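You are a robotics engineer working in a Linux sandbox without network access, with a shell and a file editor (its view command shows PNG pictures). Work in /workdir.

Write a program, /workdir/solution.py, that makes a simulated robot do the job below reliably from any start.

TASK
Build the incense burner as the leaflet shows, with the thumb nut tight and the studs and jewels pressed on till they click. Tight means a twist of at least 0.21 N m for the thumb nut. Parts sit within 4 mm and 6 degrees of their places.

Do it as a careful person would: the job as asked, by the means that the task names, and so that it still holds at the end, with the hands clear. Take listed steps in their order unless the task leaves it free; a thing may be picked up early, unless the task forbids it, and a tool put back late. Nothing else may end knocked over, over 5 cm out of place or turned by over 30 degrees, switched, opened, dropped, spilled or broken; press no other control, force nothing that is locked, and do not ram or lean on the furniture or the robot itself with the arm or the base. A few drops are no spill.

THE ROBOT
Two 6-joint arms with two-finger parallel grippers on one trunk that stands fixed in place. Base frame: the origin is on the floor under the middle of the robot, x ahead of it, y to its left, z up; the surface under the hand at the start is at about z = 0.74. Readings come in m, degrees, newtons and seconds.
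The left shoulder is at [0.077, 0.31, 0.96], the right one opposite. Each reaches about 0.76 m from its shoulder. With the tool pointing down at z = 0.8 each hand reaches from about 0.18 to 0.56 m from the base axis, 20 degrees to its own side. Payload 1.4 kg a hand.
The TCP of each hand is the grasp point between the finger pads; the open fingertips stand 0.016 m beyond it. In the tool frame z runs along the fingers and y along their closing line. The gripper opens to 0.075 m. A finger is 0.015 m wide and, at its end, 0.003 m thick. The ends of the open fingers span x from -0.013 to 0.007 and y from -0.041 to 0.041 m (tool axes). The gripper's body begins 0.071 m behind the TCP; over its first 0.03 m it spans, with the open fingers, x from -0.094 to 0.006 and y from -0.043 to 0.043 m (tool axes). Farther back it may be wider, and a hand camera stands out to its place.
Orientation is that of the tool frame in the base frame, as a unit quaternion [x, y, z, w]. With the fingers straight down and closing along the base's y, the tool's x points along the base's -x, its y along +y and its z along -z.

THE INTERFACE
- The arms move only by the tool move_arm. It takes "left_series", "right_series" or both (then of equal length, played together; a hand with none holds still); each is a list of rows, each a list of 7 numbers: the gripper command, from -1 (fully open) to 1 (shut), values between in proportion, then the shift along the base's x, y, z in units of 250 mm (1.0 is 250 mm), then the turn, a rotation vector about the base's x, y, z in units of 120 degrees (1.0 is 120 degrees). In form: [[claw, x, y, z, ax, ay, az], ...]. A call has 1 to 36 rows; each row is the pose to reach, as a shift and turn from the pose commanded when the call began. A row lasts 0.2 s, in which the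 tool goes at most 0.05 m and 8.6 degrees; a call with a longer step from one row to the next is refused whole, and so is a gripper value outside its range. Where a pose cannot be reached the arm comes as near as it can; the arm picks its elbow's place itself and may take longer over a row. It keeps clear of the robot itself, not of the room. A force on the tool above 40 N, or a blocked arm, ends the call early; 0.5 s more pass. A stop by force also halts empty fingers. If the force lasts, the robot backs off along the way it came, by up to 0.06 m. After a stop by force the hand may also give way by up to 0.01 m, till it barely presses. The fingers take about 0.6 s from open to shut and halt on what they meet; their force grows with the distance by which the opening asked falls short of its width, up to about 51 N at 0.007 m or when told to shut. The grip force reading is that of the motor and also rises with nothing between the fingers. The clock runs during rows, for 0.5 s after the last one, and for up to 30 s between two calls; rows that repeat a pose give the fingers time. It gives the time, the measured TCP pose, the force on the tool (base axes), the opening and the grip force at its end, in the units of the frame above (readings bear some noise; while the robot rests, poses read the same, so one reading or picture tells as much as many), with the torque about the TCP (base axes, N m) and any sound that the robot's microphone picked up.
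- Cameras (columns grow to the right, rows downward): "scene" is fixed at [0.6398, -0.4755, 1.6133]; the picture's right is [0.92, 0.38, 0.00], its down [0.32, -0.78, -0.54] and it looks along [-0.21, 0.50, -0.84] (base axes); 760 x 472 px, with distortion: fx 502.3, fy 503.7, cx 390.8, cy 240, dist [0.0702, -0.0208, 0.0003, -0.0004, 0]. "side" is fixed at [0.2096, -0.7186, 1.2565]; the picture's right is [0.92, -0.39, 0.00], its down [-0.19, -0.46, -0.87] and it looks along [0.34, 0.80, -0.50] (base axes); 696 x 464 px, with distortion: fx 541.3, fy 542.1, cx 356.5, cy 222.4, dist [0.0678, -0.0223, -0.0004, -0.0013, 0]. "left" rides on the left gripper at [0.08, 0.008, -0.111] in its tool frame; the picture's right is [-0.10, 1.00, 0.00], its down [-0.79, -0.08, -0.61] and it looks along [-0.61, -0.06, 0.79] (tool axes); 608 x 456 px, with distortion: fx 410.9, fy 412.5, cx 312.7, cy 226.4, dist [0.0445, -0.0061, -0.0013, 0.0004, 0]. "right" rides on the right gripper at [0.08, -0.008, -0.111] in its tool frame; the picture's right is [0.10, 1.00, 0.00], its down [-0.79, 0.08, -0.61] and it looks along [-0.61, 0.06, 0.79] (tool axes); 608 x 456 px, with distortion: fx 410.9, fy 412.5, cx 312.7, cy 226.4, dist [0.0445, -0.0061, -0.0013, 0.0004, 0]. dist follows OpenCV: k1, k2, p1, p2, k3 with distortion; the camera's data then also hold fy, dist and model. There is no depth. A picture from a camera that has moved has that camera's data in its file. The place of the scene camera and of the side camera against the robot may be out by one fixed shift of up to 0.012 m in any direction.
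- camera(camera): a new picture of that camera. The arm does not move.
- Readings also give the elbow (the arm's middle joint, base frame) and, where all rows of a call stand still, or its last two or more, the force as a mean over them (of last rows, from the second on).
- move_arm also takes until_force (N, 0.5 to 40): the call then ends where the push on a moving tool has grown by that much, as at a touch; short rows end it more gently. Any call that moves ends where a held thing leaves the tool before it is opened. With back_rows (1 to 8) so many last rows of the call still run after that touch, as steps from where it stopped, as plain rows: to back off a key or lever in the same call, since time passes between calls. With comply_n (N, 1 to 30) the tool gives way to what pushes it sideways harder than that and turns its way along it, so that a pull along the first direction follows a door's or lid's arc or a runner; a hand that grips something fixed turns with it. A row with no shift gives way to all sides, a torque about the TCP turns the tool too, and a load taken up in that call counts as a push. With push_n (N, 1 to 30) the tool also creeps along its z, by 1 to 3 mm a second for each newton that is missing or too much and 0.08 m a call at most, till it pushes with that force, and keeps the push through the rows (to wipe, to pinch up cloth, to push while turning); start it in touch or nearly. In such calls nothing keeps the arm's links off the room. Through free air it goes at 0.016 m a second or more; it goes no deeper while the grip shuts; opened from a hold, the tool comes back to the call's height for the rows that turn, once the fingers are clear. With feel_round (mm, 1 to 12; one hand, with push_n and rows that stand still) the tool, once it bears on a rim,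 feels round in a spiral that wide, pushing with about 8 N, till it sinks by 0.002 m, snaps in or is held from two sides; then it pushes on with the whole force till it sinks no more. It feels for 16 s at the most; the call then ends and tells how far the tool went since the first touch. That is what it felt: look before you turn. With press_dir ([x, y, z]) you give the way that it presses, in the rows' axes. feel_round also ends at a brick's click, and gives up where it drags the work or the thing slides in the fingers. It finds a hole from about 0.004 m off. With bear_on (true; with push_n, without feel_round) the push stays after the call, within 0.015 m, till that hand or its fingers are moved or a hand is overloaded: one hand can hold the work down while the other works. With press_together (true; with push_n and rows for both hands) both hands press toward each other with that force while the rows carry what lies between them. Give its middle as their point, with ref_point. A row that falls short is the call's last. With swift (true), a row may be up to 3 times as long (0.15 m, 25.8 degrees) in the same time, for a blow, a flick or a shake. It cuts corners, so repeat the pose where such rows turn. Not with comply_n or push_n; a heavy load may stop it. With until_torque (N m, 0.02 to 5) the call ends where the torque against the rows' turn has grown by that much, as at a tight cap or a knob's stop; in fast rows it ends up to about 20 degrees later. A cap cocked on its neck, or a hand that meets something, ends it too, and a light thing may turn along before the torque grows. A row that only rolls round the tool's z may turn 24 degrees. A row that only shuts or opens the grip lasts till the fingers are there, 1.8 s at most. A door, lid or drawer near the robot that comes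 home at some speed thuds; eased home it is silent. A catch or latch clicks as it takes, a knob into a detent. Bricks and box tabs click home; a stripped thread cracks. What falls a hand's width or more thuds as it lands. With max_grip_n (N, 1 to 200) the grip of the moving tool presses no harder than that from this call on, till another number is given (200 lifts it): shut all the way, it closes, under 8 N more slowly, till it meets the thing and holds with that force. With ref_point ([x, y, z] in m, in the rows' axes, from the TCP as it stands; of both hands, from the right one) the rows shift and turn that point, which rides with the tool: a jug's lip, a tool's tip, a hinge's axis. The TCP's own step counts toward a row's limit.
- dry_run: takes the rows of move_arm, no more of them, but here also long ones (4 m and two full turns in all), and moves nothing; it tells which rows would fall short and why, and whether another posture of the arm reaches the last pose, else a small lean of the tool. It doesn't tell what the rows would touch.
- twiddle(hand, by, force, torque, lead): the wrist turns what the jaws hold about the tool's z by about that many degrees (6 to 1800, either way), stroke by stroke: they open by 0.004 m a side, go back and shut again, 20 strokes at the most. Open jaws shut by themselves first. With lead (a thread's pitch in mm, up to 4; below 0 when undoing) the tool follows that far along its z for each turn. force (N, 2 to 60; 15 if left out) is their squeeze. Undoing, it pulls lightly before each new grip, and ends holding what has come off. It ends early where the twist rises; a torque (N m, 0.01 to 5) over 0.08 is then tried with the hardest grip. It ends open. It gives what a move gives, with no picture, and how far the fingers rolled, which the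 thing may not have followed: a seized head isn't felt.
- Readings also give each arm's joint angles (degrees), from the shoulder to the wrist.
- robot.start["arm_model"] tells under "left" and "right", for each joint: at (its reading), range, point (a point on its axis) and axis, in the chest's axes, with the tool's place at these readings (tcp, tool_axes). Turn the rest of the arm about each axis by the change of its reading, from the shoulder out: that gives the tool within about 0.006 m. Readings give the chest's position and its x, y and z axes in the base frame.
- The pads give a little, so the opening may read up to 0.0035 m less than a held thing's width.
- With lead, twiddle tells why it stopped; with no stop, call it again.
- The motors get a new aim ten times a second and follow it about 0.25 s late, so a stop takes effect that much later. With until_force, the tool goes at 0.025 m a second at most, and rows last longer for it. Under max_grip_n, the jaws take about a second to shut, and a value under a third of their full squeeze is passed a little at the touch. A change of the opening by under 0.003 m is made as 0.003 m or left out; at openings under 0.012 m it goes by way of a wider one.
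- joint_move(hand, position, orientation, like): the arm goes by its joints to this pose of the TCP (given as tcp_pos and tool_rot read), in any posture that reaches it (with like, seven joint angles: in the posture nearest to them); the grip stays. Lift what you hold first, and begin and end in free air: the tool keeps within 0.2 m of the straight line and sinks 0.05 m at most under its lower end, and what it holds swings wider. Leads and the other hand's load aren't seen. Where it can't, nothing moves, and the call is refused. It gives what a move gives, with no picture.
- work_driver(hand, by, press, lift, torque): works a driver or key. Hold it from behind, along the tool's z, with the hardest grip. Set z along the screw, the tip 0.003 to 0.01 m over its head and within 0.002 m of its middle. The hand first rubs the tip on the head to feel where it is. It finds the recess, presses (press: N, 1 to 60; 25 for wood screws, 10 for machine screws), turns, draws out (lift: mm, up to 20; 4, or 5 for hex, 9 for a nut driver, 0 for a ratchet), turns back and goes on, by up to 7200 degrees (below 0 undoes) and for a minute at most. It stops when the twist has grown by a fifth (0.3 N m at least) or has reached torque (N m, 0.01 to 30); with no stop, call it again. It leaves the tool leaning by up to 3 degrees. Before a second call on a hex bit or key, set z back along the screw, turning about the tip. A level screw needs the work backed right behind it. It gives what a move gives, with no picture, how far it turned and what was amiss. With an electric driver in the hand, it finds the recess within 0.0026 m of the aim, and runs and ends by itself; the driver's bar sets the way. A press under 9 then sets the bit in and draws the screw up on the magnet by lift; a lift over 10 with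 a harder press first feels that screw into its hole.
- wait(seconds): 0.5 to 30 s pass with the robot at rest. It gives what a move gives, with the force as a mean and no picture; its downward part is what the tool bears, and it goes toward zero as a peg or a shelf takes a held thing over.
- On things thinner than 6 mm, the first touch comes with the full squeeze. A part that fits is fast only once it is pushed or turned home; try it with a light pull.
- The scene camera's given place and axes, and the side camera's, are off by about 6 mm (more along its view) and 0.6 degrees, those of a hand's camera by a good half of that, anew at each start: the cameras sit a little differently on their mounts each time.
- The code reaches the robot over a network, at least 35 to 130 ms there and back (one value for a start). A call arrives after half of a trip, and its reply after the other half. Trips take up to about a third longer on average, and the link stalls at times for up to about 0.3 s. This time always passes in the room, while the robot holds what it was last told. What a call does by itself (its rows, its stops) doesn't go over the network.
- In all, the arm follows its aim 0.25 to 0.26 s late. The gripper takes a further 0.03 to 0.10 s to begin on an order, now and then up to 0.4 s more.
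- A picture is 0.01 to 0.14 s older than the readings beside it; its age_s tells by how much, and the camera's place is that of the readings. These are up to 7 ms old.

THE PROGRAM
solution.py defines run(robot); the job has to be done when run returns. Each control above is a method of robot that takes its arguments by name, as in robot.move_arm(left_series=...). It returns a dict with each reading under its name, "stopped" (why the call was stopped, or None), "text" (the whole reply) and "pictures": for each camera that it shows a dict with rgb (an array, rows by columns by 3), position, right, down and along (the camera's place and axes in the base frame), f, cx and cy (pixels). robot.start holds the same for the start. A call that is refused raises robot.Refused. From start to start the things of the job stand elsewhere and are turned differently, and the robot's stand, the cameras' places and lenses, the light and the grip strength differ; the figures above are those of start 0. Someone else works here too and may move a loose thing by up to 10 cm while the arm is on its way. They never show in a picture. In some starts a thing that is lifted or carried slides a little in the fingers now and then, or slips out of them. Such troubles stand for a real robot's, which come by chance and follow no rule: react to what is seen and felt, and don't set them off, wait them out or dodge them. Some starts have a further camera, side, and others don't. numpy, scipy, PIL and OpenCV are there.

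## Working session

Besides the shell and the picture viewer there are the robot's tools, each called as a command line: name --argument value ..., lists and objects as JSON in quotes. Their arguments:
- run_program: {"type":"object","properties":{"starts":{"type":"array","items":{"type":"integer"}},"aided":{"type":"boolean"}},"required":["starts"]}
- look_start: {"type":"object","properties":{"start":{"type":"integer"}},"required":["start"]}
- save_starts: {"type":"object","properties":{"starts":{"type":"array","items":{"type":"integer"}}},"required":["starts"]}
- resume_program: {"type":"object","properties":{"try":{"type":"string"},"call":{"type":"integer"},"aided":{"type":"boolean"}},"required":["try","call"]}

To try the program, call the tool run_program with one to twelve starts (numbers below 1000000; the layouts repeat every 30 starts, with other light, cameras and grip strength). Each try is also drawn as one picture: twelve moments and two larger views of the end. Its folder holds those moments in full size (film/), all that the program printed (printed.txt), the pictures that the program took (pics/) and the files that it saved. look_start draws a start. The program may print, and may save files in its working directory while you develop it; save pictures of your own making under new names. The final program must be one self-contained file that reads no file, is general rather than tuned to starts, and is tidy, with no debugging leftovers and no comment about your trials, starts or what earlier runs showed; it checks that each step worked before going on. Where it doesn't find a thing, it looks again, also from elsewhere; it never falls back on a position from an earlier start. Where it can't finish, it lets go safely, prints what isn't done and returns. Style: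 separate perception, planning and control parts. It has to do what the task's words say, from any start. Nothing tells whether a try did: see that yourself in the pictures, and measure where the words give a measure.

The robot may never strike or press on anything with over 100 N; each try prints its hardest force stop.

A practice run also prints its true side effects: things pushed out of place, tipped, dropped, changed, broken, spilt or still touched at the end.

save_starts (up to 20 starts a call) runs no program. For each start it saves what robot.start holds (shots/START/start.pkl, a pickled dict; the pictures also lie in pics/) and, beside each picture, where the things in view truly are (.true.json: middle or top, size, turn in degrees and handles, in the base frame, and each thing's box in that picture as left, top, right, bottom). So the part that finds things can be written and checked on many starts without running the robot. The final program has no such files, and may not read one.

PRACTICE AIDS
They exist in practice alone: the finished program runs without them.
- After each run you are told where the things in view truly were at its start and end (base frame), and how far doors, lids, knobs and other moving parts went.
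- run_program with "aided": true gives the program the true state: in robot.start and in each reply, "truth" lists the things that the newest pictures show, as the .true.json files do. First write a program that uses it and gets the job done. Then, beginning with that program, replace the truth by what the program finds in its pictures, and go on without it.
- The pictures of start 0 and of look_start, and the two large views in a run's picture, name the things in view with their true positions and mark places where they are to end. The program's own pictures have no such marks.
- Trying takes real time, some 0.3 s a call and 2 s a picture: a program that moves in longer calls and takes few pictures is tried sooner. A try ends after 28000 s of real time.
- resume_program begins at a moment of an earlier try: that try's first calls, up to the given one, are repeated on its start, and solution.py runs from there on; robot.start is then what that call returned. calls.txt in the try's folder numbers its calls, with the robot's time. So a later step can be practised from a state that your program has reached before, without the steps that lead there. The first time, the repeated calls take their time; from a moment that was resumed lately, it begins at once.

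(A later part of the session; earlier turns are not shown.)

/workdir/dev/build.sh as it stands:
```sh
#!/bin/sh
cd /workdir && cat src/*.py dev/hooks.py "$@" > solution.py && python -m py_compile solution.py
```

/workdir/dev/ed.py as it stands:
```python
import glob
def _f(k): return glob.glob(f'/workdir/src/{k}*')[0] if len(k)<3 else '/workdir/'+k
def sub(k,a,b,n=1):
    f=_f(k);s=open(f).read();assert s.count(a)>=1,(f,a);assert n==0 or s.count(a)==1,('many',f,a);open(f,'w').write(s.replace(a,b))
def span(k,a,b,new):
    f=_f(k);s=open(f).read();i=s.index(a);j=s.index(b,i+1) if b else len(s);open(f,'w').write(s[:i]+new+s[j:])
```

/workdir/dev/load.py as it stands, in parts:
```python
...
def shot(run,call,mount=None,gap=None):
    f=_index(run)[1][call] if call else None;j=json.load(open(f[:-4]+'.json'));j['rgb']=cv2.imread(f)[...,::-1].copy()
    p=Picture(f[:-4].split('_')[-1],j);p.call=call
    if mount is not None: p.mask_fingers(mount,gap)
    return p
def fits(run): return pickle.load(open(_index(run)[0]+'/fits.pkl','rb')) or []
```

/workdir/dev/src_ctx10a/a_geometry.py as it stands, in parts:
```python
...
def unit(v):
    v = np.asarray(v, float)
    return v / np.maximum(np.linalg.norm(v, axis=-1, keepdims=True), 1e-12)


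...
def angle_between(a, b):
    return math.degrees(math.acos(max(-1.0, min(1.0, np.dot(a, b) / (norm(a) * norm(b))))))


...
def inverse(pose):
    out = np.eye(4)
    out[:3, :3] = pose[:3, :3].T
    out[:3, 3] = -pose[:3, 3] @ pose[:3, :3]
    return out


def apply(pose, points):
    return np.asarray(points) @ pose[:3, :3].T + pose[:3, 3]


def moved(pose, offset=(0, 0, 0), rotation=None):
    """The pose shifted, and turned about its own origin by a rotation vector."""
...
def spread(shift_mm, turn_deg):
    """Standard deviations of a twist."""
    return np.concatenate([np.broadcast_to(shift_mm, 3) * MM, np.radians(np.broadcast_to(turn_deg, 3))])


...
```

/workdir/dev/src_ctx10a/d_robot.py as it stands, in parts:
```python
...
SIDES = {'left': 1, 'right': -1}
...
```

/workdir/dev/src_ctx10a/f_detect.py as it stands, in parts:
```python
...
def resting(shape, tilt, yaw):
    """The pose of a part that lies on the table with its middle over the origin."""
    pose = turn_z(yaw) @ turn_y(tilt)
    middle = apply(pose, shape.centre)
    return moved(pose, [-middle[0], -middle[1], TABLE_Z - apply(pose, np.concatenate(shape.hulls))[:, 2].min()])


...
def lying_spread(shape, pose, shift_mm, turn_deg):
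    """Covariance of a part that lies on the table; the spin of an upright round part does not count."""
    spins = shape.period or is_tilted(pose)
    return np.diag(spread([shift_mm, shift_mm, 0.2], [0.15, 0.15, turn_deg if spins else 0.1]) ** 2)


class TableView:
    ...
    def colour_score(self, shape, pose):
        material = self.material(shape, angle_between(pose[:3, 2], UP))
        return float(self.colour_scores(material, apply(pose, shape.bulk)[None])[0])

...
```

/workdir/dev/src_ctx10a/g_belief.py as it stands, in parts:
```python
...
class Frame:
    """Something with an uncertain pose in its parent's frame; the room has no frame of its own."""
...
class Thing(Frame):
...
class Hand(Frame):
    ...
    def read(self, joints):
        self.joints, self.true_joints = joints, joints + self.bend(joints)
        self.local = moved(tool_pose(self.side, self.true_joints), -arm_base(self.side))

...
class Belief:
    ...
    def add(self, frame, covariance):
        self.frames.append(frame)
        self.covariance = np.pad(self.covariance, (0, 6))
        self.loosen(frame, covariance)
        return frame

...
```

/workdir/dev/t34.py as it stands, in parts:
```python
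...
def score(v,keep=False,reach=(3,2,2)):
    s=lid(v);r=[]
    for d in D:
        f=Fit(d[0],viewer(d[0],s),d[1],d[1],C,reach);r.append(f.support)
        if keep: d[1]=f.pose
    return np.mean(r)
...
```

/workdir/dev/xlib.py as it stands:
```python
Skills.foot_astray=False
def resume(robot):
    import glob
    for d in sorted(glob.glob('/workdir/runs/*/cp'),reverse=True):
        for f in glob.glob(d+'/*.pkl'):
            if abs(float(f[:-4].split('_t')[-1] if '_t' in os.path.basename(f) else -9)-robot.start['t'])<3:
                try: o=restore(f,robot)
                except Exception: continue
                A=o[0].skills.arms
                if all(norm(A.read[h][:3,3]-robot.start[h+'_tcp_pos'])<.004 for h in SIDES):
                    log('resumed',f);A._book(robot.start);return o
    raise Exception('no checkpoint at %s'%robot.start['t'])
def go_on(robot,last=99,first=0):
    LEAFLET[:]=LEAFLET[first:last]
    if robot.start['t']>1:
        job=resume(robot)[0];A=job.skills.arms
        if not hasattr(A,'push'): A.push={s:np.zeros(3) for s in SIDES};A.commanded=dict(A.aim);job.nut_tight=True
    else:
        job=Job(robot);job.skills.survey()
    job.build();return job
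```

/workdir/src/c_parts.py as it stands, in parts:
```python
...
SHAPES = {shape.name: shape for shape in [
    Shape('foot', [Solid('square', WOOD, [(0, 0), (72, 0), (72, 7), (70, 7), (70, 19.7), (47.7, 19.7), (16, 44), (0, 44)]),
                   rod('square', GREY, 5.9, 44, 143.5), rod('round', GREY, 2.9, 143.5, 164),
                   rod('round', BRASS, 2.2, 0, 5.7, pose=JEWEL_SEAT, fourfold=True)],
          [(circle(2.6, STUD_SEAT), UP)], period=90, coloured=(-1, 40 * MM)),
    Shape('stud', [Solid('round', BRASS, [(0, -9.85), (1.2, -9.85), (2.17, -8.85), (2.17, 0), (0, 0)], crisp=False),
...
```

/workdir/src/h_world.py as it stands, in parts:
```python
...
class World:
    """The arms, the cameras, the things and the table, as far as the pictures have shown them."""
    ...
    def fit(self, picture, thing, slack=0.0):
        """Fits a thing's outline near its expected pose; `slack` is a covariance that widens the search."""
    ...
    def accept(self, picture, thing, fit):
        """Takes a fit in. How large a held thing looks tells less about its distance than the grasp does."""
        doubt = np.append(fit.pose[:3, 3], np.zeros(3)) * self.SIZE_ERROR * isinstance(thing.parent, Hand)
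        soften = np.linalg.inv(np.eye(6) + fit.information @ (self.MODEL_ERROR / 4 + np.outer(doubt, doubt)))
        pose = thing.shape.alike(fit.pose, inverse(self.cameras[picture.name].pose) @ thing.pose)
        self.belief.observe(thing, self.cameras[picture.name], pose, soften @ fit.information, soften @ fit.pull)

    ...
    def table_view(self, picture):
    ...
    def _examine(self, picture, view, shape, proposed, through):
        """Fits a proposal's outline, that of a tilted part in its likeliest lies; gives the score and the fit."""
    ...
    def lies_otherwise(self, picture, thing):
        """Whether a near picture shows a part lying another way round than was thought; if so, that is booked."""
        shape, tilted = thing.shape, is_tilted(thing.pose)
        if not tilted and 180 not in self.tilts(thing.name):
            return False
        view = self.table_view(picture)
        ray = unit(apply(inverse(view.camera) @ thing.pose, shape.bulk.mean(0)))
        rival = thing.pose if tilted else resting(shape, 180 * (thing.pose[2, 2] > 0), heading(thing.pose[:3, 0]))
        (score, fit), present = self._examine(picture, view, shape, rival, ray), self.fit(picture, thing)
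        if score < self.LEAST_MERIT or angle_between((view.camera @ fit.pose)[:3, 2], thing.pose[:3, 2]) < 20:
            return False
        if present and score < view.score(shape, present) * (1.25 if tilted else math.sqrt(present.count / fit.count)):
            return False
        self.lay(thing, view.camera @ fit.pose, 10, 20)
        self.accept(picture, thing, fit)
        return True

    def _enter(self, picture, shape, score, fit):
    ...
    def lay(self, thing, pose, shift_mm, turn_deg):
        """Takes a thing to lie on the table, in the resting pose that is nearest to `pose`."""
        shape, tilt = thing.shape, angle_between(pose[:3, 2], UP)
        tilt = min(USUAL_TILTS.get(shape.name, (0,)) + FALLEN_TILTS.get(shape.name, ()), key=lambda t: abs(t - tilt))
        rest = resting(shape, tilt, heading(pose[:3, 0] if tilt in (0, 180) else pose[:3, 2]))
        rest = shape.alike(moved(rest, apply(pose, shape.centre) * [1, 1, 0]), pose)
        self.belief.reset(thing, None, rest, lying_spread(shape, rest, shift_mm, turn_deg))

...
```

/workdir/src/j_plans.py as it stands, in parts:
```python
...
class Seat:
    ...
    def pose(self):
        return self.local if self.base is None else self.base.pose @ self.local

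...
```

View /workdir/dev/v.png

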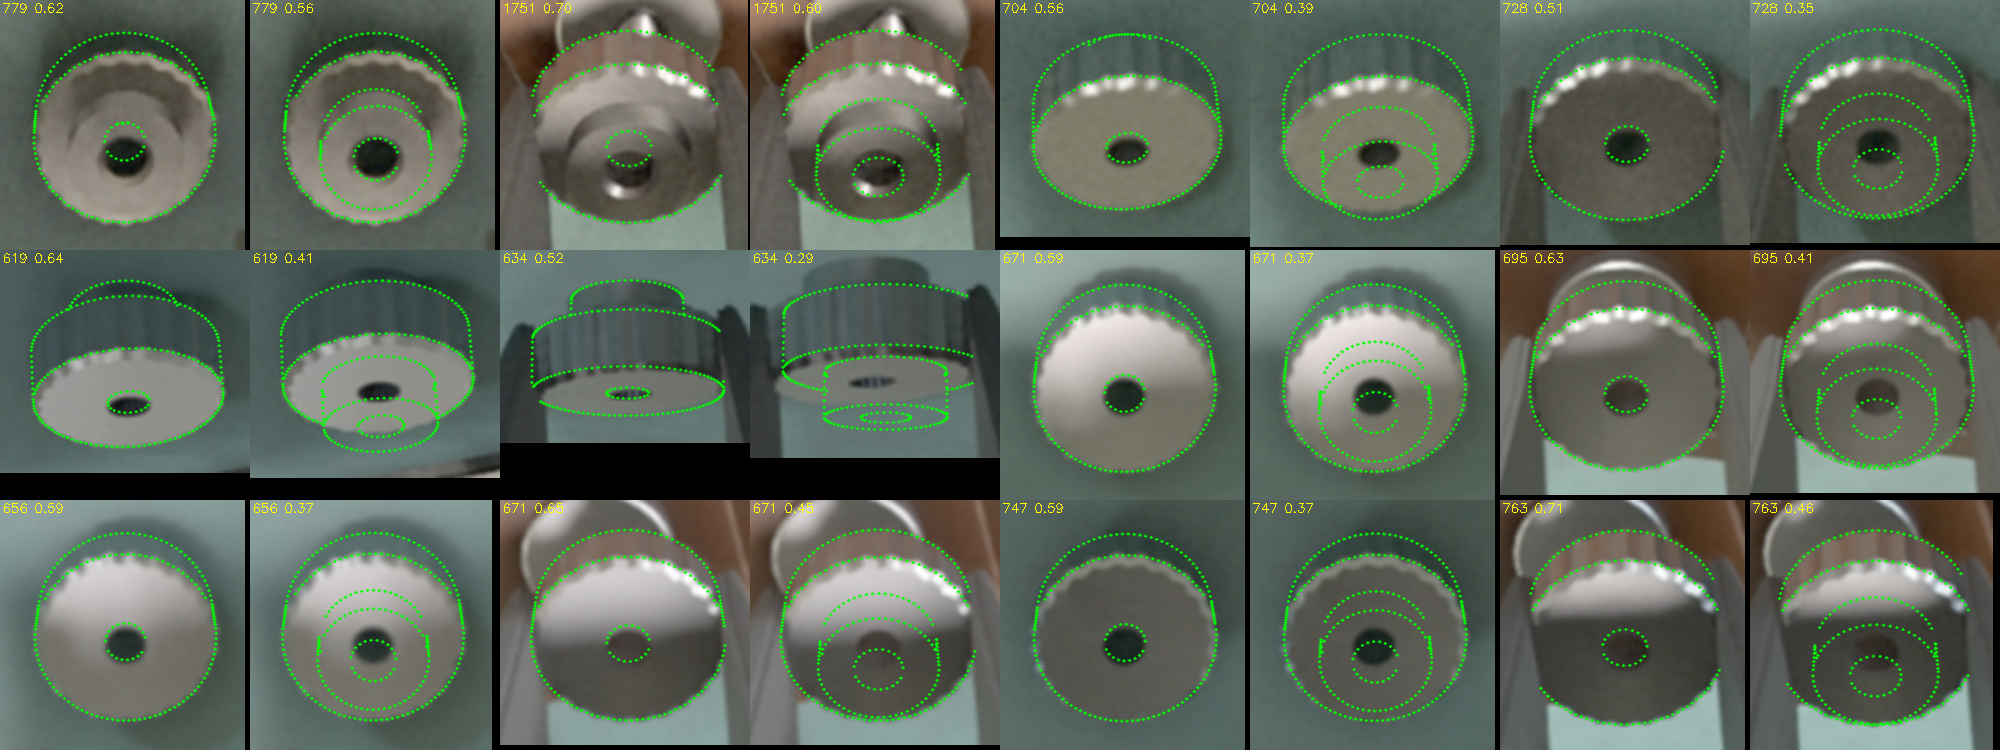

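```bash
cd /workdir && cat > dev/t40.py <<'E'
exec(open('/workdir/dev/load.py').read())
def case(run,f,name):
    s=SHAPES[name];p=shot(run,f[0],f[5],f[6])
    w=World();w.fallen={name}
    t=Thing(s,moved(resting(s,0,0),[.42,.2,0]))
    cam=t.pose@inverse(f[7])
    w.cameras[p.name]=w.belief.add(Frame(None,cam),np.diag(spread(.7,.3)**2))
    w.belief.add(t,lying_spread(s,t.pose,.5,1));w.things=[t];w.candidates=[t]
    w._other_arms=lambda p:np.array([[0,0,5,.001]])
    view=w.table_view(p)
    ray = unit(apply(inverse(view.camera) @ t.pose, s.bulk.mean(0)))
    (score,fit),present=w._examine(p,view,s,resting(s,180,0),ray),w.fit(p,t)
    if fit is None or present is None: print(run[-3:],f[0],name,'none');return
    print(run[-3:],f[0],name,'rival merit %.2f col %.2f n %d | present %.2f col %.2f n %d | ratio %.2f  merit-ratio %.2f'%(fit.merit,view.colour_score(s,cam@fit.pose),fit.count,present.merit,view.colour_score(s,cam@present.pose),present.count,
       score/view.score(s,present)/math.sqrt(present.count/fit.count),fit.merit/present.merit/math.sqrt(present.count/fit.count)),w.lies_otherwise(p,t))
for run in ['037_start201']:
    F=[f for f in {x[0]:x for x in fits(run) if x[2]=='nut' and x[0]>40 and x[1] in SIDES}.values() if not f[8] and f[0]<1920]
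    for f in F[::2]: case(run,f,'nut')
for run in ['036_start203','036_start204','036_start205','036_start206','036_start207','036_start208']:
  for name in ['nut','jewel','neck','capital','body','liner','grate']:
    A=list({x[0]:x for x in fits(run) if x[2]==name and x[0]>40 and x[1] in SIDES}.values())
    i=next(i for i,f in enumerate(A) if f[8])
    case(run,A[max(0,i-2)],name)
E
python dev/t40.py | sort -k3,3 -s
```

```text
203 944 body rival merit 0.24 col 0.04 n 148 | present 0.67 col 0.01 n 185 | ratio 0.64  merit-ratio 0.32 False
204 870 body rival merit 0.29 col 0.00 n 132 | present 0.54 col 0.35 n 188 | ratio 0.05  merit-ratio 0.44 False
205 901 body rival merit 0.31 col 0.03 n 137 | present 0.59 col 0.05 n 181 | ratio 0.33  merit-ratio 0.46 False
206 884 body rival merit 0.25 col 0.01 n 122 | present 0.58 col 0.18 n 173 | ratio 0.10  merit-ratio 0.35 False
207 968 body rival merit 0.29 col 0.27 n 121 | present 0.62 col 0.36 n 183 | ratio 0.33  merit-ratio 0.38 False
208 912 body rival merit 0.21 col 0.17 n 161 | present 0.63 col 0.40 n 192 | ratio 0.20  merit-ratio 0.31 False
203 629 capital rival merit 0.45 col 0.40 n 109 | present 0.78 col 0.43 n 199 | ratio 0.41  merit-ratio 0.43 False
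204 560 capital rival merit 0.47 col 0.20 n 79 | present 0.75 col 0.57 n 152 | ratio 0.27  merit-ratio 0.45 False
205 615 capital rival merit 0.46 col 0.46 n 83 | present 0.75 col 0.57 n 166 | ratio 0.39  merit-ratio 0.43 False
206 600 capital rival merit 0.45 col 0.46 n 125 | present 0.72 col 0.42 n 222 | ratio 0.48  merit-ratio 0.46 False
207 692 capital rival merit 0.47 col 0.49 n 85 | present 0.80 col 0.31 n 166 | ratio 0.52  merit-ratio 0.42 False
208 632 capital rival merit 0.43 col 0.33 n 87 | present 0.74 col 0.33 n 195 | ratio 0.38  merit-ratio 0.38 False
203 1021 grate rival merit 0.31 col 0.48 n 155 | present 0.55 col 0.61 n 191 | ratio 0.45  merit-ratio 0.51 False
204 944 grate rival merit 0.25 col 0.79 n 147 | present 0.60 col 0.98 n 191 | ratio 0.32  merit-ratio 0.36 False
205 954 grate rival merit 0.30 col 0.69 n 149 | present 0.55 col 0.92 n 190 | ratio 0.42  merit-ratio 0.49 False
206 960 grate rival merit 0.20 col 0.71 n 146 | present 0.59 col 0.97 n 190 | ratio 0.26  merit-ratio 0.30 False
207 1024 grate rival merit 0.25 col 0.74 n 139 | present 0.53 col 0.92 n 190 | ratio 0.36  merit-ratio 0.40 False
208 981 grate rival merit 0.22 col 0.22 n 161 | present 0.44 col 0.37 n 193 | ratio 0.35  merit-ratio 0.45 False
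203 309 jewel rival merit 0.76 col 0.33 n 164 | present 0.67 col 0.45 n 243 | ratio 0.79  merit-ratio 0.93 False
204 59 jewel rival merit 0.81 col 0.24 n 153 | present 0.64 col 0.70 n 234 | ratio 0.61  merit-ratio 1.03 False
205 80 jewel rival merit 0.78 col 0.35 n 153 | present 0.61 col 0.71 n 233 | ratio 0.72  merit-ratio 1.03 False
206 57 jewel rival merit 0.82 col 0.30 n 153 | present 0.64 col 0.73 n 233 | ratio 0.67  merit-ratio 1.04 False
207 346 jewel rival merit 0.82 col 0.44 n 154 | present 0.65 col 0.67 n 248 | ratio 0.80  merit-ratio 0.99 False
208 61 jewel rival merit 0.79 col 0.18 n 153 | present 0.67 col 0.41 n 233 | ratio 0.63  merit-ratio 0.95 False
203 991 liner rival merit 0.31 col 0.55 n 152 | present 0.60 col 0.78 n 368 | ratio 0.28  merit-ratio 0.33 False
204 896 liner rival merit 0.35 col 0.12 n 100 | present 0.65 col 0.30 n 319 | ratio 0.19  merit-ratio 0.30 False
205 934 liner rival merit 0.33 col 0.39 n 144 | present 0.62 col 0.71 n 385 | ratio 0.24  merit-ratio 0.32 False
206 934 liner rival merit 0.39 col 0.42 n 111 | present 0.63 col 0.68 n 345 | ratio 0.28  merit-ratio 0.36 False
207 996 liner rival merit 0.46 col 0.49 n 144 | present 0.62 col 0.76 n 384 | ratio 0.37  merit-ratio 0.46 False
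208 956 liner rival merit 0.33 col 0.20 n 132 | present 0.60 col 0.69 n 371 | ratio 0.18  merit-ratio 0.33 False
203 602 neck rival merit 0.31 col 0.54 n 297 | present 0.67 col 0.81 n 224 | ratio 0.44  merit-ratio 0.54 False
204 530 neck rival merit 0.18 col 0.85 n 299 | present 0.70 col 0.92 n 224 | ratio 0.29  merit-ratio 0.30 False
205 586 neck rival merit 0.25 col 0.27 n 300 | present 0.64 col 0.61 n 223 | ratio 0.30  merit-ratio 0.46 False
206 572 neck rival merit 0.20 col 0.64 n 275 | present 0.68 col 0.99 n 213 | ratio 0.26  merit-ratio 0.33 False
207 664 neck rival merit 0.26 col 0.47 n 298 | present 0.66 col 0.93 n 224 | ratio 0.32  merit-ratio 0.45 False
208 604 neck rival merit 0.24 col 0.48 n 299 | present 0.65 col 0.79 n 224 | ratio 0.34  merit-ratio 0.43 False
201 779 nut rival merit 0.52 col 0.46 n 267 | present 0.61 col 0.86 n 173 | ratio 0.77  merit-ratio 1.06 False
201 814 nut rival merit 0.53 col 0.40 n 267 | present 0.47 col 0.74 n 170 | ratio 1.03  merit-ratio 1.40 False
201 818 nut rival merit 0.51 col 0.43 n 272 | present 0.56 col 0.68 n 173 | ratio 0.90  merit-ratio 1.14 False
201 830 nut rival merit 0.49 col 0.41 n 271 | present 0.57 col 0.76 n 173 | ratio 0.80  merit-ratio 1.08 False
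201 946 nut rival merit 0.51 col 0.49 n 267 | present 0.53 col 0.79 n 172 | ratio 0.96  merit-ratio 1.22 False
201 1061 nut rival merit 0.51 col 0.36 n 274 | present 0.58 col 0.74 n 173 | ratio 0.77  merit-ratio 1.10 False
201 1067 nut rival merit 0.50 col 0.38 n 270 | present 0.58 col 0.73 n 171 | ratio 0.79  merit-ratio 1.10 False
201 1185 nut rival merit 0.48 col 0.29 n 271 | present 0.55 col 0.68 n 173 | ratio 0.72  merit-ratio 1.10 False
201 1189 nut rival merit 0.51 col 0.20 n 272 | present 0.63 col 0.42 n 174 | ratio 0.69  merit-ratio 1.01 False
201 1309 nut rival merit 0.52 col 0.52 n 268 | present 0.64 col 0.99 n 170 | ratio 0.74  merit-ratio 1.03 False
201 1425 nut rival merit 0.54 col 0.38 n 270 | present 0.55 col 0.77 n 171 | ratio 0.88  merit-ratio 1.24 False
201 1429 nut rival merit 0.52 col 0.43 n 271 | present 0.57 col 0.78 n 173 | ratio 0.84  merit-ratio 1.12 False
201 1545 nut rival merit 0.52 col 0.49 n 269 | present 0.56 col 0.85 n 172 | ratio 0.89  merit-ratio 1.18 False
201 1673 nut rival merit 0.50 col 0.44 n 271 | present 0.59 col 0.74 n 173 | ratio 0.82  merit-ratio 1.06 False
201 1677 nut rival merit 0.49 col 0.48 n 271 | present 0.62 col 0.95 n 173 | ratio 0.70  merit-ratio 0.99 False
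201 1799 nut rival merit 0.51 col 0.51 n 270 | present 0.67 col 0.98 n 171 | ratio 0.68  merit-ratio 0.95 False
201 1910 nut rival merit 0.50 col 0.32 n 271 | present 0.55 col 0.71 n 173 | ratio 0.76  merit-ratio 1.13 False
201 1914 nut rival merit 0.49 col 0.32 n 272 | present 0.58 col 0.59 n 173 | ratio 0.77  merit-ratio 1.05 False
203 704 nut rival merit 0.33 col 0.29 n 267 | present 0.55 col 0.44 n 190 | ratio 0.58  merit-ratio 0.71 False
204 619 nut rival merit 0.33 col 0.38 n 77 | present 0.61 col 0.93 n 208 | ratio 0.21  merit-ratio 0.33 False
205 671 nut rival merit 0.31 col 0.50 n 270 | present 0.57 col 0.74 n 172 | ratio 0.56  merit-ratio 0.68 False
206 656 nut rival merit 0.33 col 0.51 n 267 | present 0.59 col 0.84 n 170 | ratio 0.54  merit-ratio 0.70 False
207 747 nut rival merit 0.31 col 0.61 n 268 | present 0.59 col 0.97 n 171 | ratio 0.52  merit-ratio 0.66 False
208 685 nut rival merit 0.31 col 0.37 n 271 | present 0.60 col 0.52 n 171 | ratio 0.54  merit-ratio 0.65 False
```

```bash
cd /workdir && PYTHONPATH=dev python - <<'E'
from ed import *
span('h','''        if score < self.LEAST_MERIT or angle_between((view.camera @ fit.pose)''','''        self.lay(thing, view.camera @ fit.pose, 10, 20)''','''        if not fit or not present or angle_between((view.camera @ fit.pose)[:3, 2], thing.pose[:3, 2]) < 20:
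            return False
        if tilted:
            better = score > max(self.LEAST_MERIT, 1.25 * view.score(shape, present))
        else:
            better = score > 0.2 and fit.merit > max(self.LEAST_MERIT, present.merit * present.count / fit.count)
        if better:
    ''')
sub('h','''            self.lay(thing, view.camera @ fit.pose, 10, 20)
        self.accept(picture, thing, fit)
        return True
''','''            self.lay(thing, view.camera @ fit.pose, 10, 20)
            self.accept(picture, thing, fit)
        return better
''')
E
grep -n "def lies_otherwise" -A22 src/h_world.py; python dev/t40.py | awk '{print $1,$3,$NF}' | sort | uniq -c | awk '$4=="True" || $2=="201"'; dev/build.sh dev/xlib.py dev/x7.py
```

```text
193:    def lies_otherwise(self, picture, thing):
194-        """Whether a near picture shows a part lying another way round than was thought; if so, that is booked."""
195-        shape, tilted = thing.shape, is_tilted(thing.pose)
196-        if not tilted and 180 not in self.tilts(thing.name):
197-            return False
198-        view = self.table_view(picture)
199-        ray = unit(apply(inverse(view.camera) @ thing.pose, shape.bulk.mean(0)))
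200-        rival = thing.pose if tilted else resting(shape, 180 * (thing.pose[2, 2] > 0), heading(thing.pose[:3, 0]))
201-        (score, fit), present = self._examine(picture, view, shape, rival, ray), self.fit(picture, thing)
202-        if not fit or not present or angle_between((view.camera @ fit.pose)[:3, 2], thing.pose[:3, 2]) < 20:
203-            return False
204-        if tilted:
205-            better = score > max(self.LEAST_MERIT, 1.25 * view.score(shape, present))
206-        else:
207-            better = score > 0.2 and fit.merit > max(self.LEAST_MERIT, present.merit * present.count / fit.count)
208-        if better:
209-            self.lay(thing, view.camera @ fit.pose, 10, 20)
210-            self.accept(picture, thing, fit)
211-        return better
212-
213-    def _enter(self, picture, shape, score, fit):
214-        """Books a recognised part, as a known one if one lies there."""
215-        camera = self.cameras[picture.name]
     18 201 nut True
```

```bash
cd /workdir && sed -n 1,315p src/j_plans.py
```

```text
# =============================================================================
# Planning: grasps, seats, and ways to bring a part to its seat
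# =============================================================================

HOVER = 35 * MM
STRAINED = 6.0  # the cost from which a move is better made another way
FINGER_CORNERS = FINGER_OUTLINE[[0, 1, 3]] * [1, 0, 1]


class Grasp:
    """A way to hold a part: the tool's pose in the part's frame, and the side from which the hand comes."""

    def __init__(self, tool, away, width, cost, seats, inside):
        self.tool, self.away, self.width, self.cost, self.seats, self.inside = tool, away, width, cost, seats, inside

    def opened(self, play):
        return min(self.width + (-play if self.inside else play), FULL_GAP)

    def spun(self, spin):
        return Grasp(spin @ self.tool, spin[:3, :3] @ self.away, self.width, self.cost, self.seats, self.inside)


def grasps(width, floor, tilts, place=np.eye(4), spins=(0,), cost=0.0, seats=True, inside=False):
    """Grasps on the z axis of `place`, fingertips at `floor`; `tilts` are the least, the best and the most."""
    found = []
    for spin, tilt in itertools.product(spins, range(tilts[0], tilts[2] + 1, 5)):
        attitude = tool_attitude(spin, tilt) @ shift(*-PAD)
        tool = place @ shift(z=floor * MM - apply(attitude, FINGER_CORNERS)[:, 2].min()) @ attitude
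        found.append(Grasp(tool, place[:3, 2], width * MM, cost + ((tilt - tilts[1]) / 25) ** 2, seats, inside))
    return found


def all_round(width, height):
    """Grasps from every side on the diameter at that height, for a part that has fallen over."""
    attitudes = {tilt: tool_attitude(0, tilt) for tilt in range(-165, 195, 5)}
    return [Grasp(at_mm(0, 0, height) @ attitude @ shift(*-PAD) @ at_mm(0, 0, -back), -attitude[:3, 2], width * MM,
                  abs(tilt - 15) / 40 + back / 3, False, False) for tilt, attitude in attitudes.items() for back in (0, 3)]


BODY_WALL = at_mm(0, 38.5, 89.6) @ turn_x(-6.4)
GRASPS = {
    'foot': grasps(11.8, 123, (0, 15, 45)) + grasps(5.8, 154, (0, 15, 45), cost=3.0),
    'stud': grasps(13.8, 2.7, (15, 25, 35)) + grasps(4.4, 3.8, (-40, 5, 90), turn_y(180), seats=False),
    'jewel': grasps(15.8, 2.5, (0, 10, 30)) + grasps(15.8, 2.5, (-25, 10, 50), cost=0.1, seats=False),
    'band': grasps(37.6, 2, (-35, -5, 50)),
    'bead': grasps(47.6, 9, (-35, -5, 50)),
    'neck': grasps(55.4, 11, (-35, -5, 50)),
    'capital': grasps(47, 12.5, (-25, 0, 50)),
    'washer': grasps(25.8, 1.2, (-25, 0, 50)),
    'nut': grasps(28.4, 5.5, (0, 0, 0)) + grasps(28.4, 4, (5, 5, 50), seats=False),
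    'body': (grasps(7.7, -20, (5, 15, 25), BODY_WALL, (0, 180))
             + grasps(7.7, -20, (30, 15, 55), BODY_WALL, (0, 180), seats=False)),
    'liner': (grasps(41, 17, (10, 20, 45), inside=True)
              + grasps(30.4, -6, (0, 20, 60), at_mm(-38, 0, 35.5), cost=1.0, seats=False)),
    'grate': grasps(12.6, 9, (5, 20, 50)),
    'lid': grasps(17.4, 34, (0, 15, 55), spins=range(0, 90, 15)),
}
RESCUE_GRASPS = {
    'stud': all_round(13.8, 3.7), 'jewel': all_round(15.8, 4), 'band': all_round(37.6, 5), 'bead': all_round(47.6, 16),
    'neck': all_round(26, 4) + all_round(55.4, 19), 'nut': all_round(28.4, 10.5) + all_round(17.2, 2),
    'capital': all_round(47, 18), 'liner': all_round(53, 12), 'grate': all_round(12.6, 15) + all_round(42, 1),
    'lid': all_round(17.4, 41) + all_round(52, 4),
}


class Seat:
    """Where a part belongs on another thing or, with no base, on the table.

    The part is brought to `rise` above it, meets its peg or hole at `gate` above it,
    has `play` to either side once it is on, and is pushed on with `force` at the most.
    """

    STEEPEST_PUSH = 16  # from the vertical; a flatter push would slide the foot

    def __init__(self, name, base, local, rise, gate=0.0, play=0.0, force=0.0, spins=None):
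        self.name, self.base, self.local = name, base, local
        self.rise, self.gate, self.play, self.force = rise, gate, play, force
        self.spins = spins or spins_of(SHAPES[name])

    @property
    def pose(self):
        return self.local if self.base is None else self.base.pose @ self.local

    @property
    def away(self):
        return UP if self.base is None else self.pose[:3, 2]

    def push(self, force):
        return -force * (turn_z(heading(self.away)) @ turn_y(min(angle_between(self.away, UP), self.STEEPEST_PUSH)))[:3, 2]

    def error(self, thing):
        """How a thing is off the seat, as a twist in the seat's axes."""
        return twist_between(np.eye(4), thing.shape.alike(inverse(self.pose) @ thing.pose, np.eye(4)))


class Option:
    """A planned move with its cost; it is false where no move was found."""

    def __init__(self, cost=math.inf, **details):
        self.cost = cost
        self.__dict__.update(details)

    def __bool__(self):
        return bool(self.cost < math.inf)

    def then(self, cost, **details):
        return Option(**{**self.__dict__, **details, 'cost': self.cost + cost})


def cheapest(options):
    return min(options, key=lambda option: option.cost, default=Option())


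def cheapest_after(options, extra_cost):
    """The cheapest option once a further, dearly computed cost is added."""
    best = Option()
    for option in sorted(options, key=lambda o: o.cost):
        if option.cost >= best.cost:
            break
        best = cheapest([best, option.then(extra_cost(option))])
    return best


def pick_rise(thing):
    return 60 * MM if thing.name == 'foot' else HOVER


def spins_of(shape):
    return [turn_z(angle) for angle in range(0, 360, shape.period or 15)]


def along_pads(tool, direction):
    return unit(direction - tool[:3, 1] * (direction @ tool[:3, 1]))


def gap_cost(gap):
    return math.inf if gap < 1.5 * MM else (max(0.0, 7 - gap / MM) / 3) ** 2 + (max(0.0, 16 - gap / MM) / 16) ** 2


class Planner:
    def __init__(self, world, room):
        self.world, self.room = world, room
        self.random = np.random.default_rng(0)
        self.unrest = 0.0  # chance costs, so that what has failed is not done the same way again

    def obstacles(self, side, but=(), other_joints=PARKED):
        return Obstacles(self.world, self.room, side, but, other_joints)

    def posture_cost(self, side, *tools):
        hand = self.world.hands[side]
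        to_model, cost = inverse(hand.stand), 0.0
        for tool in tools:
            joints = solve_joints(side, to_model @ tool, -10)
            if joints is None:
                return math.inf
            joints = joints - hand.offsets
            margins = np.minimum(joints - JOINT_LOW, JOINT_HIGH - joints)
            if margins.min() < 3:
                return math.inf
            cost = max(cost, ((np.maximum([15, 15, 30, 18, 20, 20] - margins, 0) / 13) ** 2).sum()
                       + (joints[4] / 60) ** 2 + (joints[5] / 110) ** 2)
        return cost

    def line_of_sight(self, side, tool):
        """Balls from the hand's camera to its fingertips."""
        points = np.linspace(self.world.cameras[side].local[:3, 3], PAD, 16)[:-1]
        return carried(tool, np.column_stack([points, np.linspace(1, 5, len(points)) * MM]))

    def crowding_cost(self, obstacles, seat, tool, lift, gap, width):
        """What it costs that things, or the robot's body, are near the hand on its way along `lift` and as it pushes."""
        hand, joints, push = obstacles.hand, obstacles.hand.joints_for(tool), seat.push(seat.force)
        balls = hand.balls(joints, gap)
        balls[FINGERS:, 3] += 6 * MM
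        if seat.base is None:
            balls = np.concatenate([balls, hand.balls(joints, width)[:FINGERS], self.line_of_sight(hand.side, tool)])
        if (balls[:, 2] - balls[:, 3]).min() < TABLE_Z - 0.8 * MM:
            return math.inf
        heights = np.linspace(5 * MM, norm(lift), 2 + int(norm(lift) / 0.025))
        swept = np.concatenate([balls + np.append(unit(lift) * height, 0) for height in heights])
        aims = [hand.joints_for(moved(tool, lift))] + [leaning(hand.side, joints, share * push) for share in (0, 0.5, 1)]
        return gap_cost(obstacles.gaps(swept).min()) + gap_cost(min(body_room(hand.side, aim, gap) for aim in aims) / 2)

    def station(self, obstacles, seat, grasp, play):
        """The best of a shape's like-looking spins for a hand to work at a seat."""
        options, pose, away = [], seat.pose, seat.away
        for spin in seat.spins:
            tool = pose @ spin @ grasp.tool
            lift = along_pads(tool, away) * seat.rise
            cost = self.posture_cost(obstacles.hand.side, tool, moved(tool, lift)) + (tool[:3, 1] @ away / 0.6) ** 2
            options.append(Option(cost + self.unrest * self.random.random(), spin=spin, tool=tool, lift=lift))
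        gaps = grasp.opened(play), grasp.width
        return cheapest_after(options, lambda o: self.crowding_cost(obstacles, seat, o.tool, o.lift, *gaps))

    def picks(self, thing, pose=None):
        """All ways to take a thing from the table, where it is or where it might be put."""
        lying = Seat(thing.name, None, thing.pose if pose is None else pose, pick_rise(thing))
        rescues = RESCUE_GRASPS.get(thing.name, []) if lying.pose[2, 2] < 0.9 else []

        def feasible(choice):
            for side in SIDES:
                obstacles = self.obstacles(side, [thing])
                for grasp in choice:
                    station = self.station(obstacles, lying, grasp, 14 * MM)
                    if station:
                        yield Option(station.cost + grasp.cost, thing=thing, side=side, grasp=grasp.spun(station.spin))
        usual = list(feasible(GRASPS[thing.name]))
        return usual if cheapest(usual).cost < 2 * STRAINED else usual + list(feasible(rescues))

    def can_take(self, thing, side, grasp):
        hand = self.world.hands[side]
        joints = hand.joints_for(thing.pose @ grasp.tool, -2)
        return joints is not None and self.obstacles(side, [thing]).gaps(hand.balls(joints)).min() > -2 * MM

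    def setting(self, thing, side, grasp, seat):
        if seat.base is not None and not grasp.seats:
            return Option()
        return self.station(self.obstacles(side, self.world.riders(thing)), seat, grasp, 8 * MM)

    def carry(self, picks, seat):
        """The best way for one hand to take a thing and set it on a seat."""
        return cheapest_after(picks, lambda p: self.setting(p.thing, p.side, p.grasp, seat).cost).then(0, seat=seat)

    def meeting(self, thing, side, held, seat, samples=2500):
        """Where one hand can pass a thing to the other, so that this one can set it on the seat."""
        taker, pairs = OTHER[side], []
        for grasp in GRASPS[thing.name]:
            if grasp.width == held.width < 20 * MM:  # too small a hold for four fingers
                continue
            cost = grasp.cost + self.setting(thing, taker, grasp, seat).cost
            for spun in map(grasp.spun, spins_of(thing.shape)) if cost < math.inf else ():
                relative = inverse(held.tool) @ spun.tool
                gap = ball_gaps(carried(relative, hand_balls(spun.width, ARM_GUARD)),
                                hand_balls(held.opened(3 * MM), ARM_GUARD)).min()
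                pairs.append(Option(cost + gap_cost(gap + 2 * MM) + 0.5 * relative[1, 1] ** 2, grasp=spun))
        least = cheapest(pairs).cost
        pairs = [pair for pair in pairs if pair.cost < least + 1.2]
        options, to_part = [], inverse(held.tool)
        low = [self.room.near + 0.06, -0.2, 0.80, 10, 20, -115]
        high = [0.52, 0.2, 1.05, 110, 100, 115]
        for x, y, z, inward, tilt, roll in self.random.uniform(low, high, (samples if pairs else 0, 6)):
            giving = shift(x, y, z) @ tool_attitude(-inward * SIDES[side], tilt) @ turn_z(roll)
            cost = self.posture_cost(side, giving, moved(giving, (giving @ to_part)[:3, :3] @ held.away * HOVER))
            for pair in self.random.choice(pairs, 4) if cost < 2.5 else ():
                pose = giving @ to_part
                taking, lift = pose @ pair.grasp.tool, pose[:3, :3] @ pair.grasp.away * HOVER
                options.append(pair.then(cost + self.posture_cost(taker, taking, moved(taking, lift)) + 7 * (z - 0.8),
                                         giving=giving, taking=taking, lift=lift))
        around = {each: self.obstacles(each, [thing]) for each in SIDES}

        def crowding(option):
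            stops = [(side, option.giving), (side, moved(option.giving, -option.lift)),
                     (taker, option.taking), (taker, moved(option.taking, option.lift))]
            return gap_cost(min(around[each].clearance_at(tool) for each, tool in stops) - 12 * MM)
        return cheapest_after(options, crowding)

    def pass_over(self, picks, seat):
        """The best way to take a thing with one hand and set it on a seat with the other."""
        firsts = [cheapest(p for p in picks if p.side == side and p.grasp.away[2] < 0) for side in SIDES]
        best = cheapest_after(firsts, lambda p: self.meeting(p.thing, p.side, p.grasp, seat, 600).cost)
        return best.then(0, seat=seat)

    def free_spots(self, thing, sides, keep_clear=(), wanted=5):
        """Clear places on the table that are handy for these arms."""
        radius = thing.shape.radius
        spots = np.array([cell for cell in self.world.cells[::2, ::2].reshape(-1, 3)
                          if self.room.holds(cell[0], cell[1], radius + 0.02)])
        taken = np.concatenate([cloud_balls(t.shape, t.pose) for t in [*self.world.things, *keep_clear] if t is not thing])
        gaps = ball_gaps(np.column_stack([spots * [1, 1, 0], np.full(len(spots), radius)]), taken * [1, 1, 0, 0])
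        costs = (np.maximum(0.06 - gaps, 0) / 0.03) ** 2 + 1e3 * (gaps < 0.025)
        for side in sides:
            costs += ((np.linalg.norm((spots - arm_base(side))[:, :2], axis=1) - 0.36) / 0.1) ** 2
        costs += 2 * np.linalg.norm(spots - thing.middle, axis=1) + (np.maximum(0.32 - spots[:, 0], 0) / 0.05) ** 2
        chosen = []
        for index in np.argsort(costs)[:np.count_nonzero(costs < 1e3)]:
            if len(chosen) < wanted and all(norm(spots[index] - other) > 0.05 for other in chosen):
                chosen.append(spots[index])
        return [spot * [1, 1, 0] for spot in chosen]

    def table_seats(self, thing, spots):
        yaws = range(0, thing.shape.period or 1, 30)
        return [Seat(thing.name, None, moved(resting(thing.shape, USUAL_TILTS.get(thing.name, (0,))[0], yaw), spot), HOVER)
                for spot in spots for yaw in yaws]

    def makeshift(self, thing, side, grasp, spots):
        """The best way to let a thing go just over the table, hanging as nearly right way up as it can."""
        options, usual = [], USUAL_TILTS.get(thing.name, (0,))[0]
        for spot, tilt in itertools.product(spots, (-35, -25, -10, 10, 25, 40, 45, 50)):
            attitude = tool_attitude(heading(spot - arm_base(side)), tilt)
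            pose, balls = attitude @ inverse(grasp.tool), carried(attitude, hand_balls(grasp.width))
            lowest = min(apply(pose, thing.shape.cloud)[:, 2].min(), (balls[:, 2] - balls[:, 3]).min() - MM)
            seat = Seat(thing.name, None, moved(pose, spot + UP * (TABLE_Z - lowest)), HOVER, spins=[np.eye(4)])
            options.append(Option(abs(angle_between(pose[:3, 2], UP) - usual) / 6, seat=seat))
        return cheapest_after(options, lambda o: self.setting(thing, side, grasp, o.seat).cost)

    def righting(self, thing, picks):
        """The pick with which one move can turn a fallen thing farthest toward its usual lie."""
        spots = {side: self.free_spots(thing, [side], wanted=2) for side in SIDES}
        return cheapest_after(picks, lambda p: self.makeshift(thing, p.side, p.grasp, spots[p.side]).cost)

    def straight(self, picks, seat):
        return self.carry(picks, seat) or self.pass_over(picks, seat)

    def relay(self, thing, picks, seat):
        """The best way to put a thing down where it can then be taken to its seat."""
        options = []
        for sides in (['left'], ['right'], SIDES):
            for stop in self.table_seats(thing, self.free_spots(thing, sides, wanted=3)):
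                options.append(self.straight(picks, stop))
        return cheapest_after(options, lambda o: self.straight(self.picks(thing, o.seat.pose), seat).cost)

    def reaches(self, seat):
        """Whether either hand could work at a seat without strain; one that faces the robot is too poorly seen."""
        return seat.away[0] > -0.4 and any(
            grasp.cost + self.station(self.obstacles(side), seat, grasp, 8 * MM).cost < STRAINED
            for side in SIDES for grasp in GRASPS[seat.name] if grasp.seats)
```

resume_program --try "036_start201" --call 775

```text
start 201: the program ran to its end; ended at 1424 s after 205 calls; force stops 0; side effects: none; picture: runs/038_start201/film.png
truly, at the start (base frame, m): burner foot middle [0.495, -0.08, 0.822], turned 78.0 degrees; brass band middle [0.312, 0.266, 0.745], turned -164.0 degrees; turned bead middle [0.457, 0.364, 0.756], turned -170.0 degrees; brass band middle [0.439, 0.166, 0.745], turned -40.0 degrees; flared neck middle [0.4, 0.25, 0.752], turned 95.0 degrees; square capital middle [0.543, 0.074, 0.753], turned -99.0 degrees; thick washer middle [0.635, 0.259, 0.743], turned 169.0 degrees; burner body middle [0.538, -0.261, 0.79], turned -107.0 degrees; brass liner middle [0.608, -0.422, 0.758], turned -37.0 degrees; iron grate middle [0.48, -0.44, 0.75], turned 66.0 degrees; pierced lid middle [0.303, -0.1, 0.766], turned -151.0 degrees; thumb nut middle [0.492, 0.247, 0.747], turned 172.0 degrees; brass corner stud middle [0.32, 0.04, 0.749], turned 36.0 degrees; red jewel middle [0.335, -0.007, 0.746], turned -84.0 degrees; brass corner stud middle [0.229, -0.11, 0.749], turned -89.0 degrees; red jewel middle [0.187, -0.217, 0.746], turned -83.0 degrees
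truly, at the end (base frame, m): burner foot middle [0.37, 0.04, 0.822], turned 89.0 degrees; brass band middle [0.371, 0.04, 0.789], turned 136.0 degrees; turned bead middle [0.37, 0.04, 0.81], turned 70.0 degrees; brass band middle [0.371, 0.04, 0.831], turned -117.0 degrees; flared neck middle [0.37, 0.04, 0.848], turned 63.0 degrees; square capital middle [0.369, 0.04, 0.873], turned -91.0 degrees; thick washer middle [0.369, 0.04, 0.889], turned 122.0 degrees; burner body middle [0.538, -0.261, 0.79], turned -107.0 degrees; brass liner middle [0.608, -0.422, 0.758], turned -37.0 degrees; iron grate middle [0.48, -0.44, 0.75], turned 66.0 degrees; pierced lid middle [0.303, -0.1, 0.766], turned -151.0 degrees; thumb nut middle [0.428, 0.194, 0.747], turned 98.0 degrees; brass corner stud middle [0.428, 0.097, 0.762], turned -86.0 degrees; red jewel middle [0.332, 0.041, 0.776], turned 169.0 degrees; brass corner stud middle [0.312, 0.099, 0.761], turned -121.0 degrees; red jewel middle [0.37, 0.078, 0.776], turned -8.0 degrees
```

```bash
cd /workdir; grep '##' runs/038_start201/log.txt | cut -c1-150 | head -70
```

```text
[775] ## move nut left cost 2.8 tilt 0 [521.  19. 747.] to [366.  51. 892.]
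[779] ## SETBACK the nut lies another way round
[779] ## move nut right cost 8.6 tilt 0 [528.  15. 747.] to [366.  51. 892.]
[785] ## SETBACK the nut is not where it was
[786] ## search nut
[788] ## move nut left cost 4.2 tilt 0 [525.  12. 747.] to [366.  50. 892.]
[792] ## SETBACK the nut lies another way round
[792] ## move nut right cost 9.8 tilt 0 [528.  14. 747.] to [366.  50. 892.]
[807] ## SETBACK the nut is not in the fingers
[808] ## move nut right cost 8.9 tilt 0 [528.  14. 747.] to [366.  50. 892.]
[823] ## SETBACK the nut is not in the fingers
[824] ## move nut right cost 8.6 tilt 0 [524.  16. 747.] to [366.  50. 892.]
[836] ## SETBACK the nut is not in the fingers
[837] ## move nut left cost 6.9 tilt 0 [524.  16. 747.] to [400. -80. 740.]
[851] ## SETBACK the nut is not in the fingers
[852] ## move nut right cost 8.1 tilt 0 [520.  17. 747.] to [367.  50. 892.]
[855] ## SETBACK the nut is not where it was
[855] ## search nut
[857] ## move nut left cost 0.1 tilt 35 [544. -10. 747.] to [420. 200. 740.]
[868] ## lay nut left [415. 203. 762.] lie 0
[877] ## SETBACK the nut is not where it was
[877] ## search nut
[879] ## move nut left cost 1.2 tilt 0 [420. 204. 747.] to [367.  49. 892.]
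[881] ## SETBACK the nut lies another way round
[881] ## move nut right cost 9.2 tilt 0 [421. 202. 747.] to [367.  49. 892.]
[901] ## SETBACK the nut is not in the fingers
[902] ## move nut right cost 9.5 tilt 0 [421. 202. 747.] to [367.  49. 892.]
[921] ## SETBACK the nut is not in the fingers
[922] ## move nut left cost 12.0 tilt 0 [424. 203. 747.] to [366.  49. 892.]
[941] ## SETBACK the nut is not in the fingers
[942] ## move nut right cost 11.0 tilt 0 [424. 205. 747.] to [366.  48. 892.]
[957] ## SETBACK the nut is not in the fingers
[958] ## move nut left cost 6.9 tilt 0 [423. 204. 747.] to [400. -80. 740.]
[971] ## SETBACK the nut is not in the fingers
[972] ## move nut left cost 7.4 tilt 0 [424. 205. 747.] to [240.  20. 740.]
[976] ## SETBACK the nut is not where it was
[977] ## search nut
[979] ## SETBACK could not fit 1 more nut: the nut is not where it was
[979] ## GAVE UP
```

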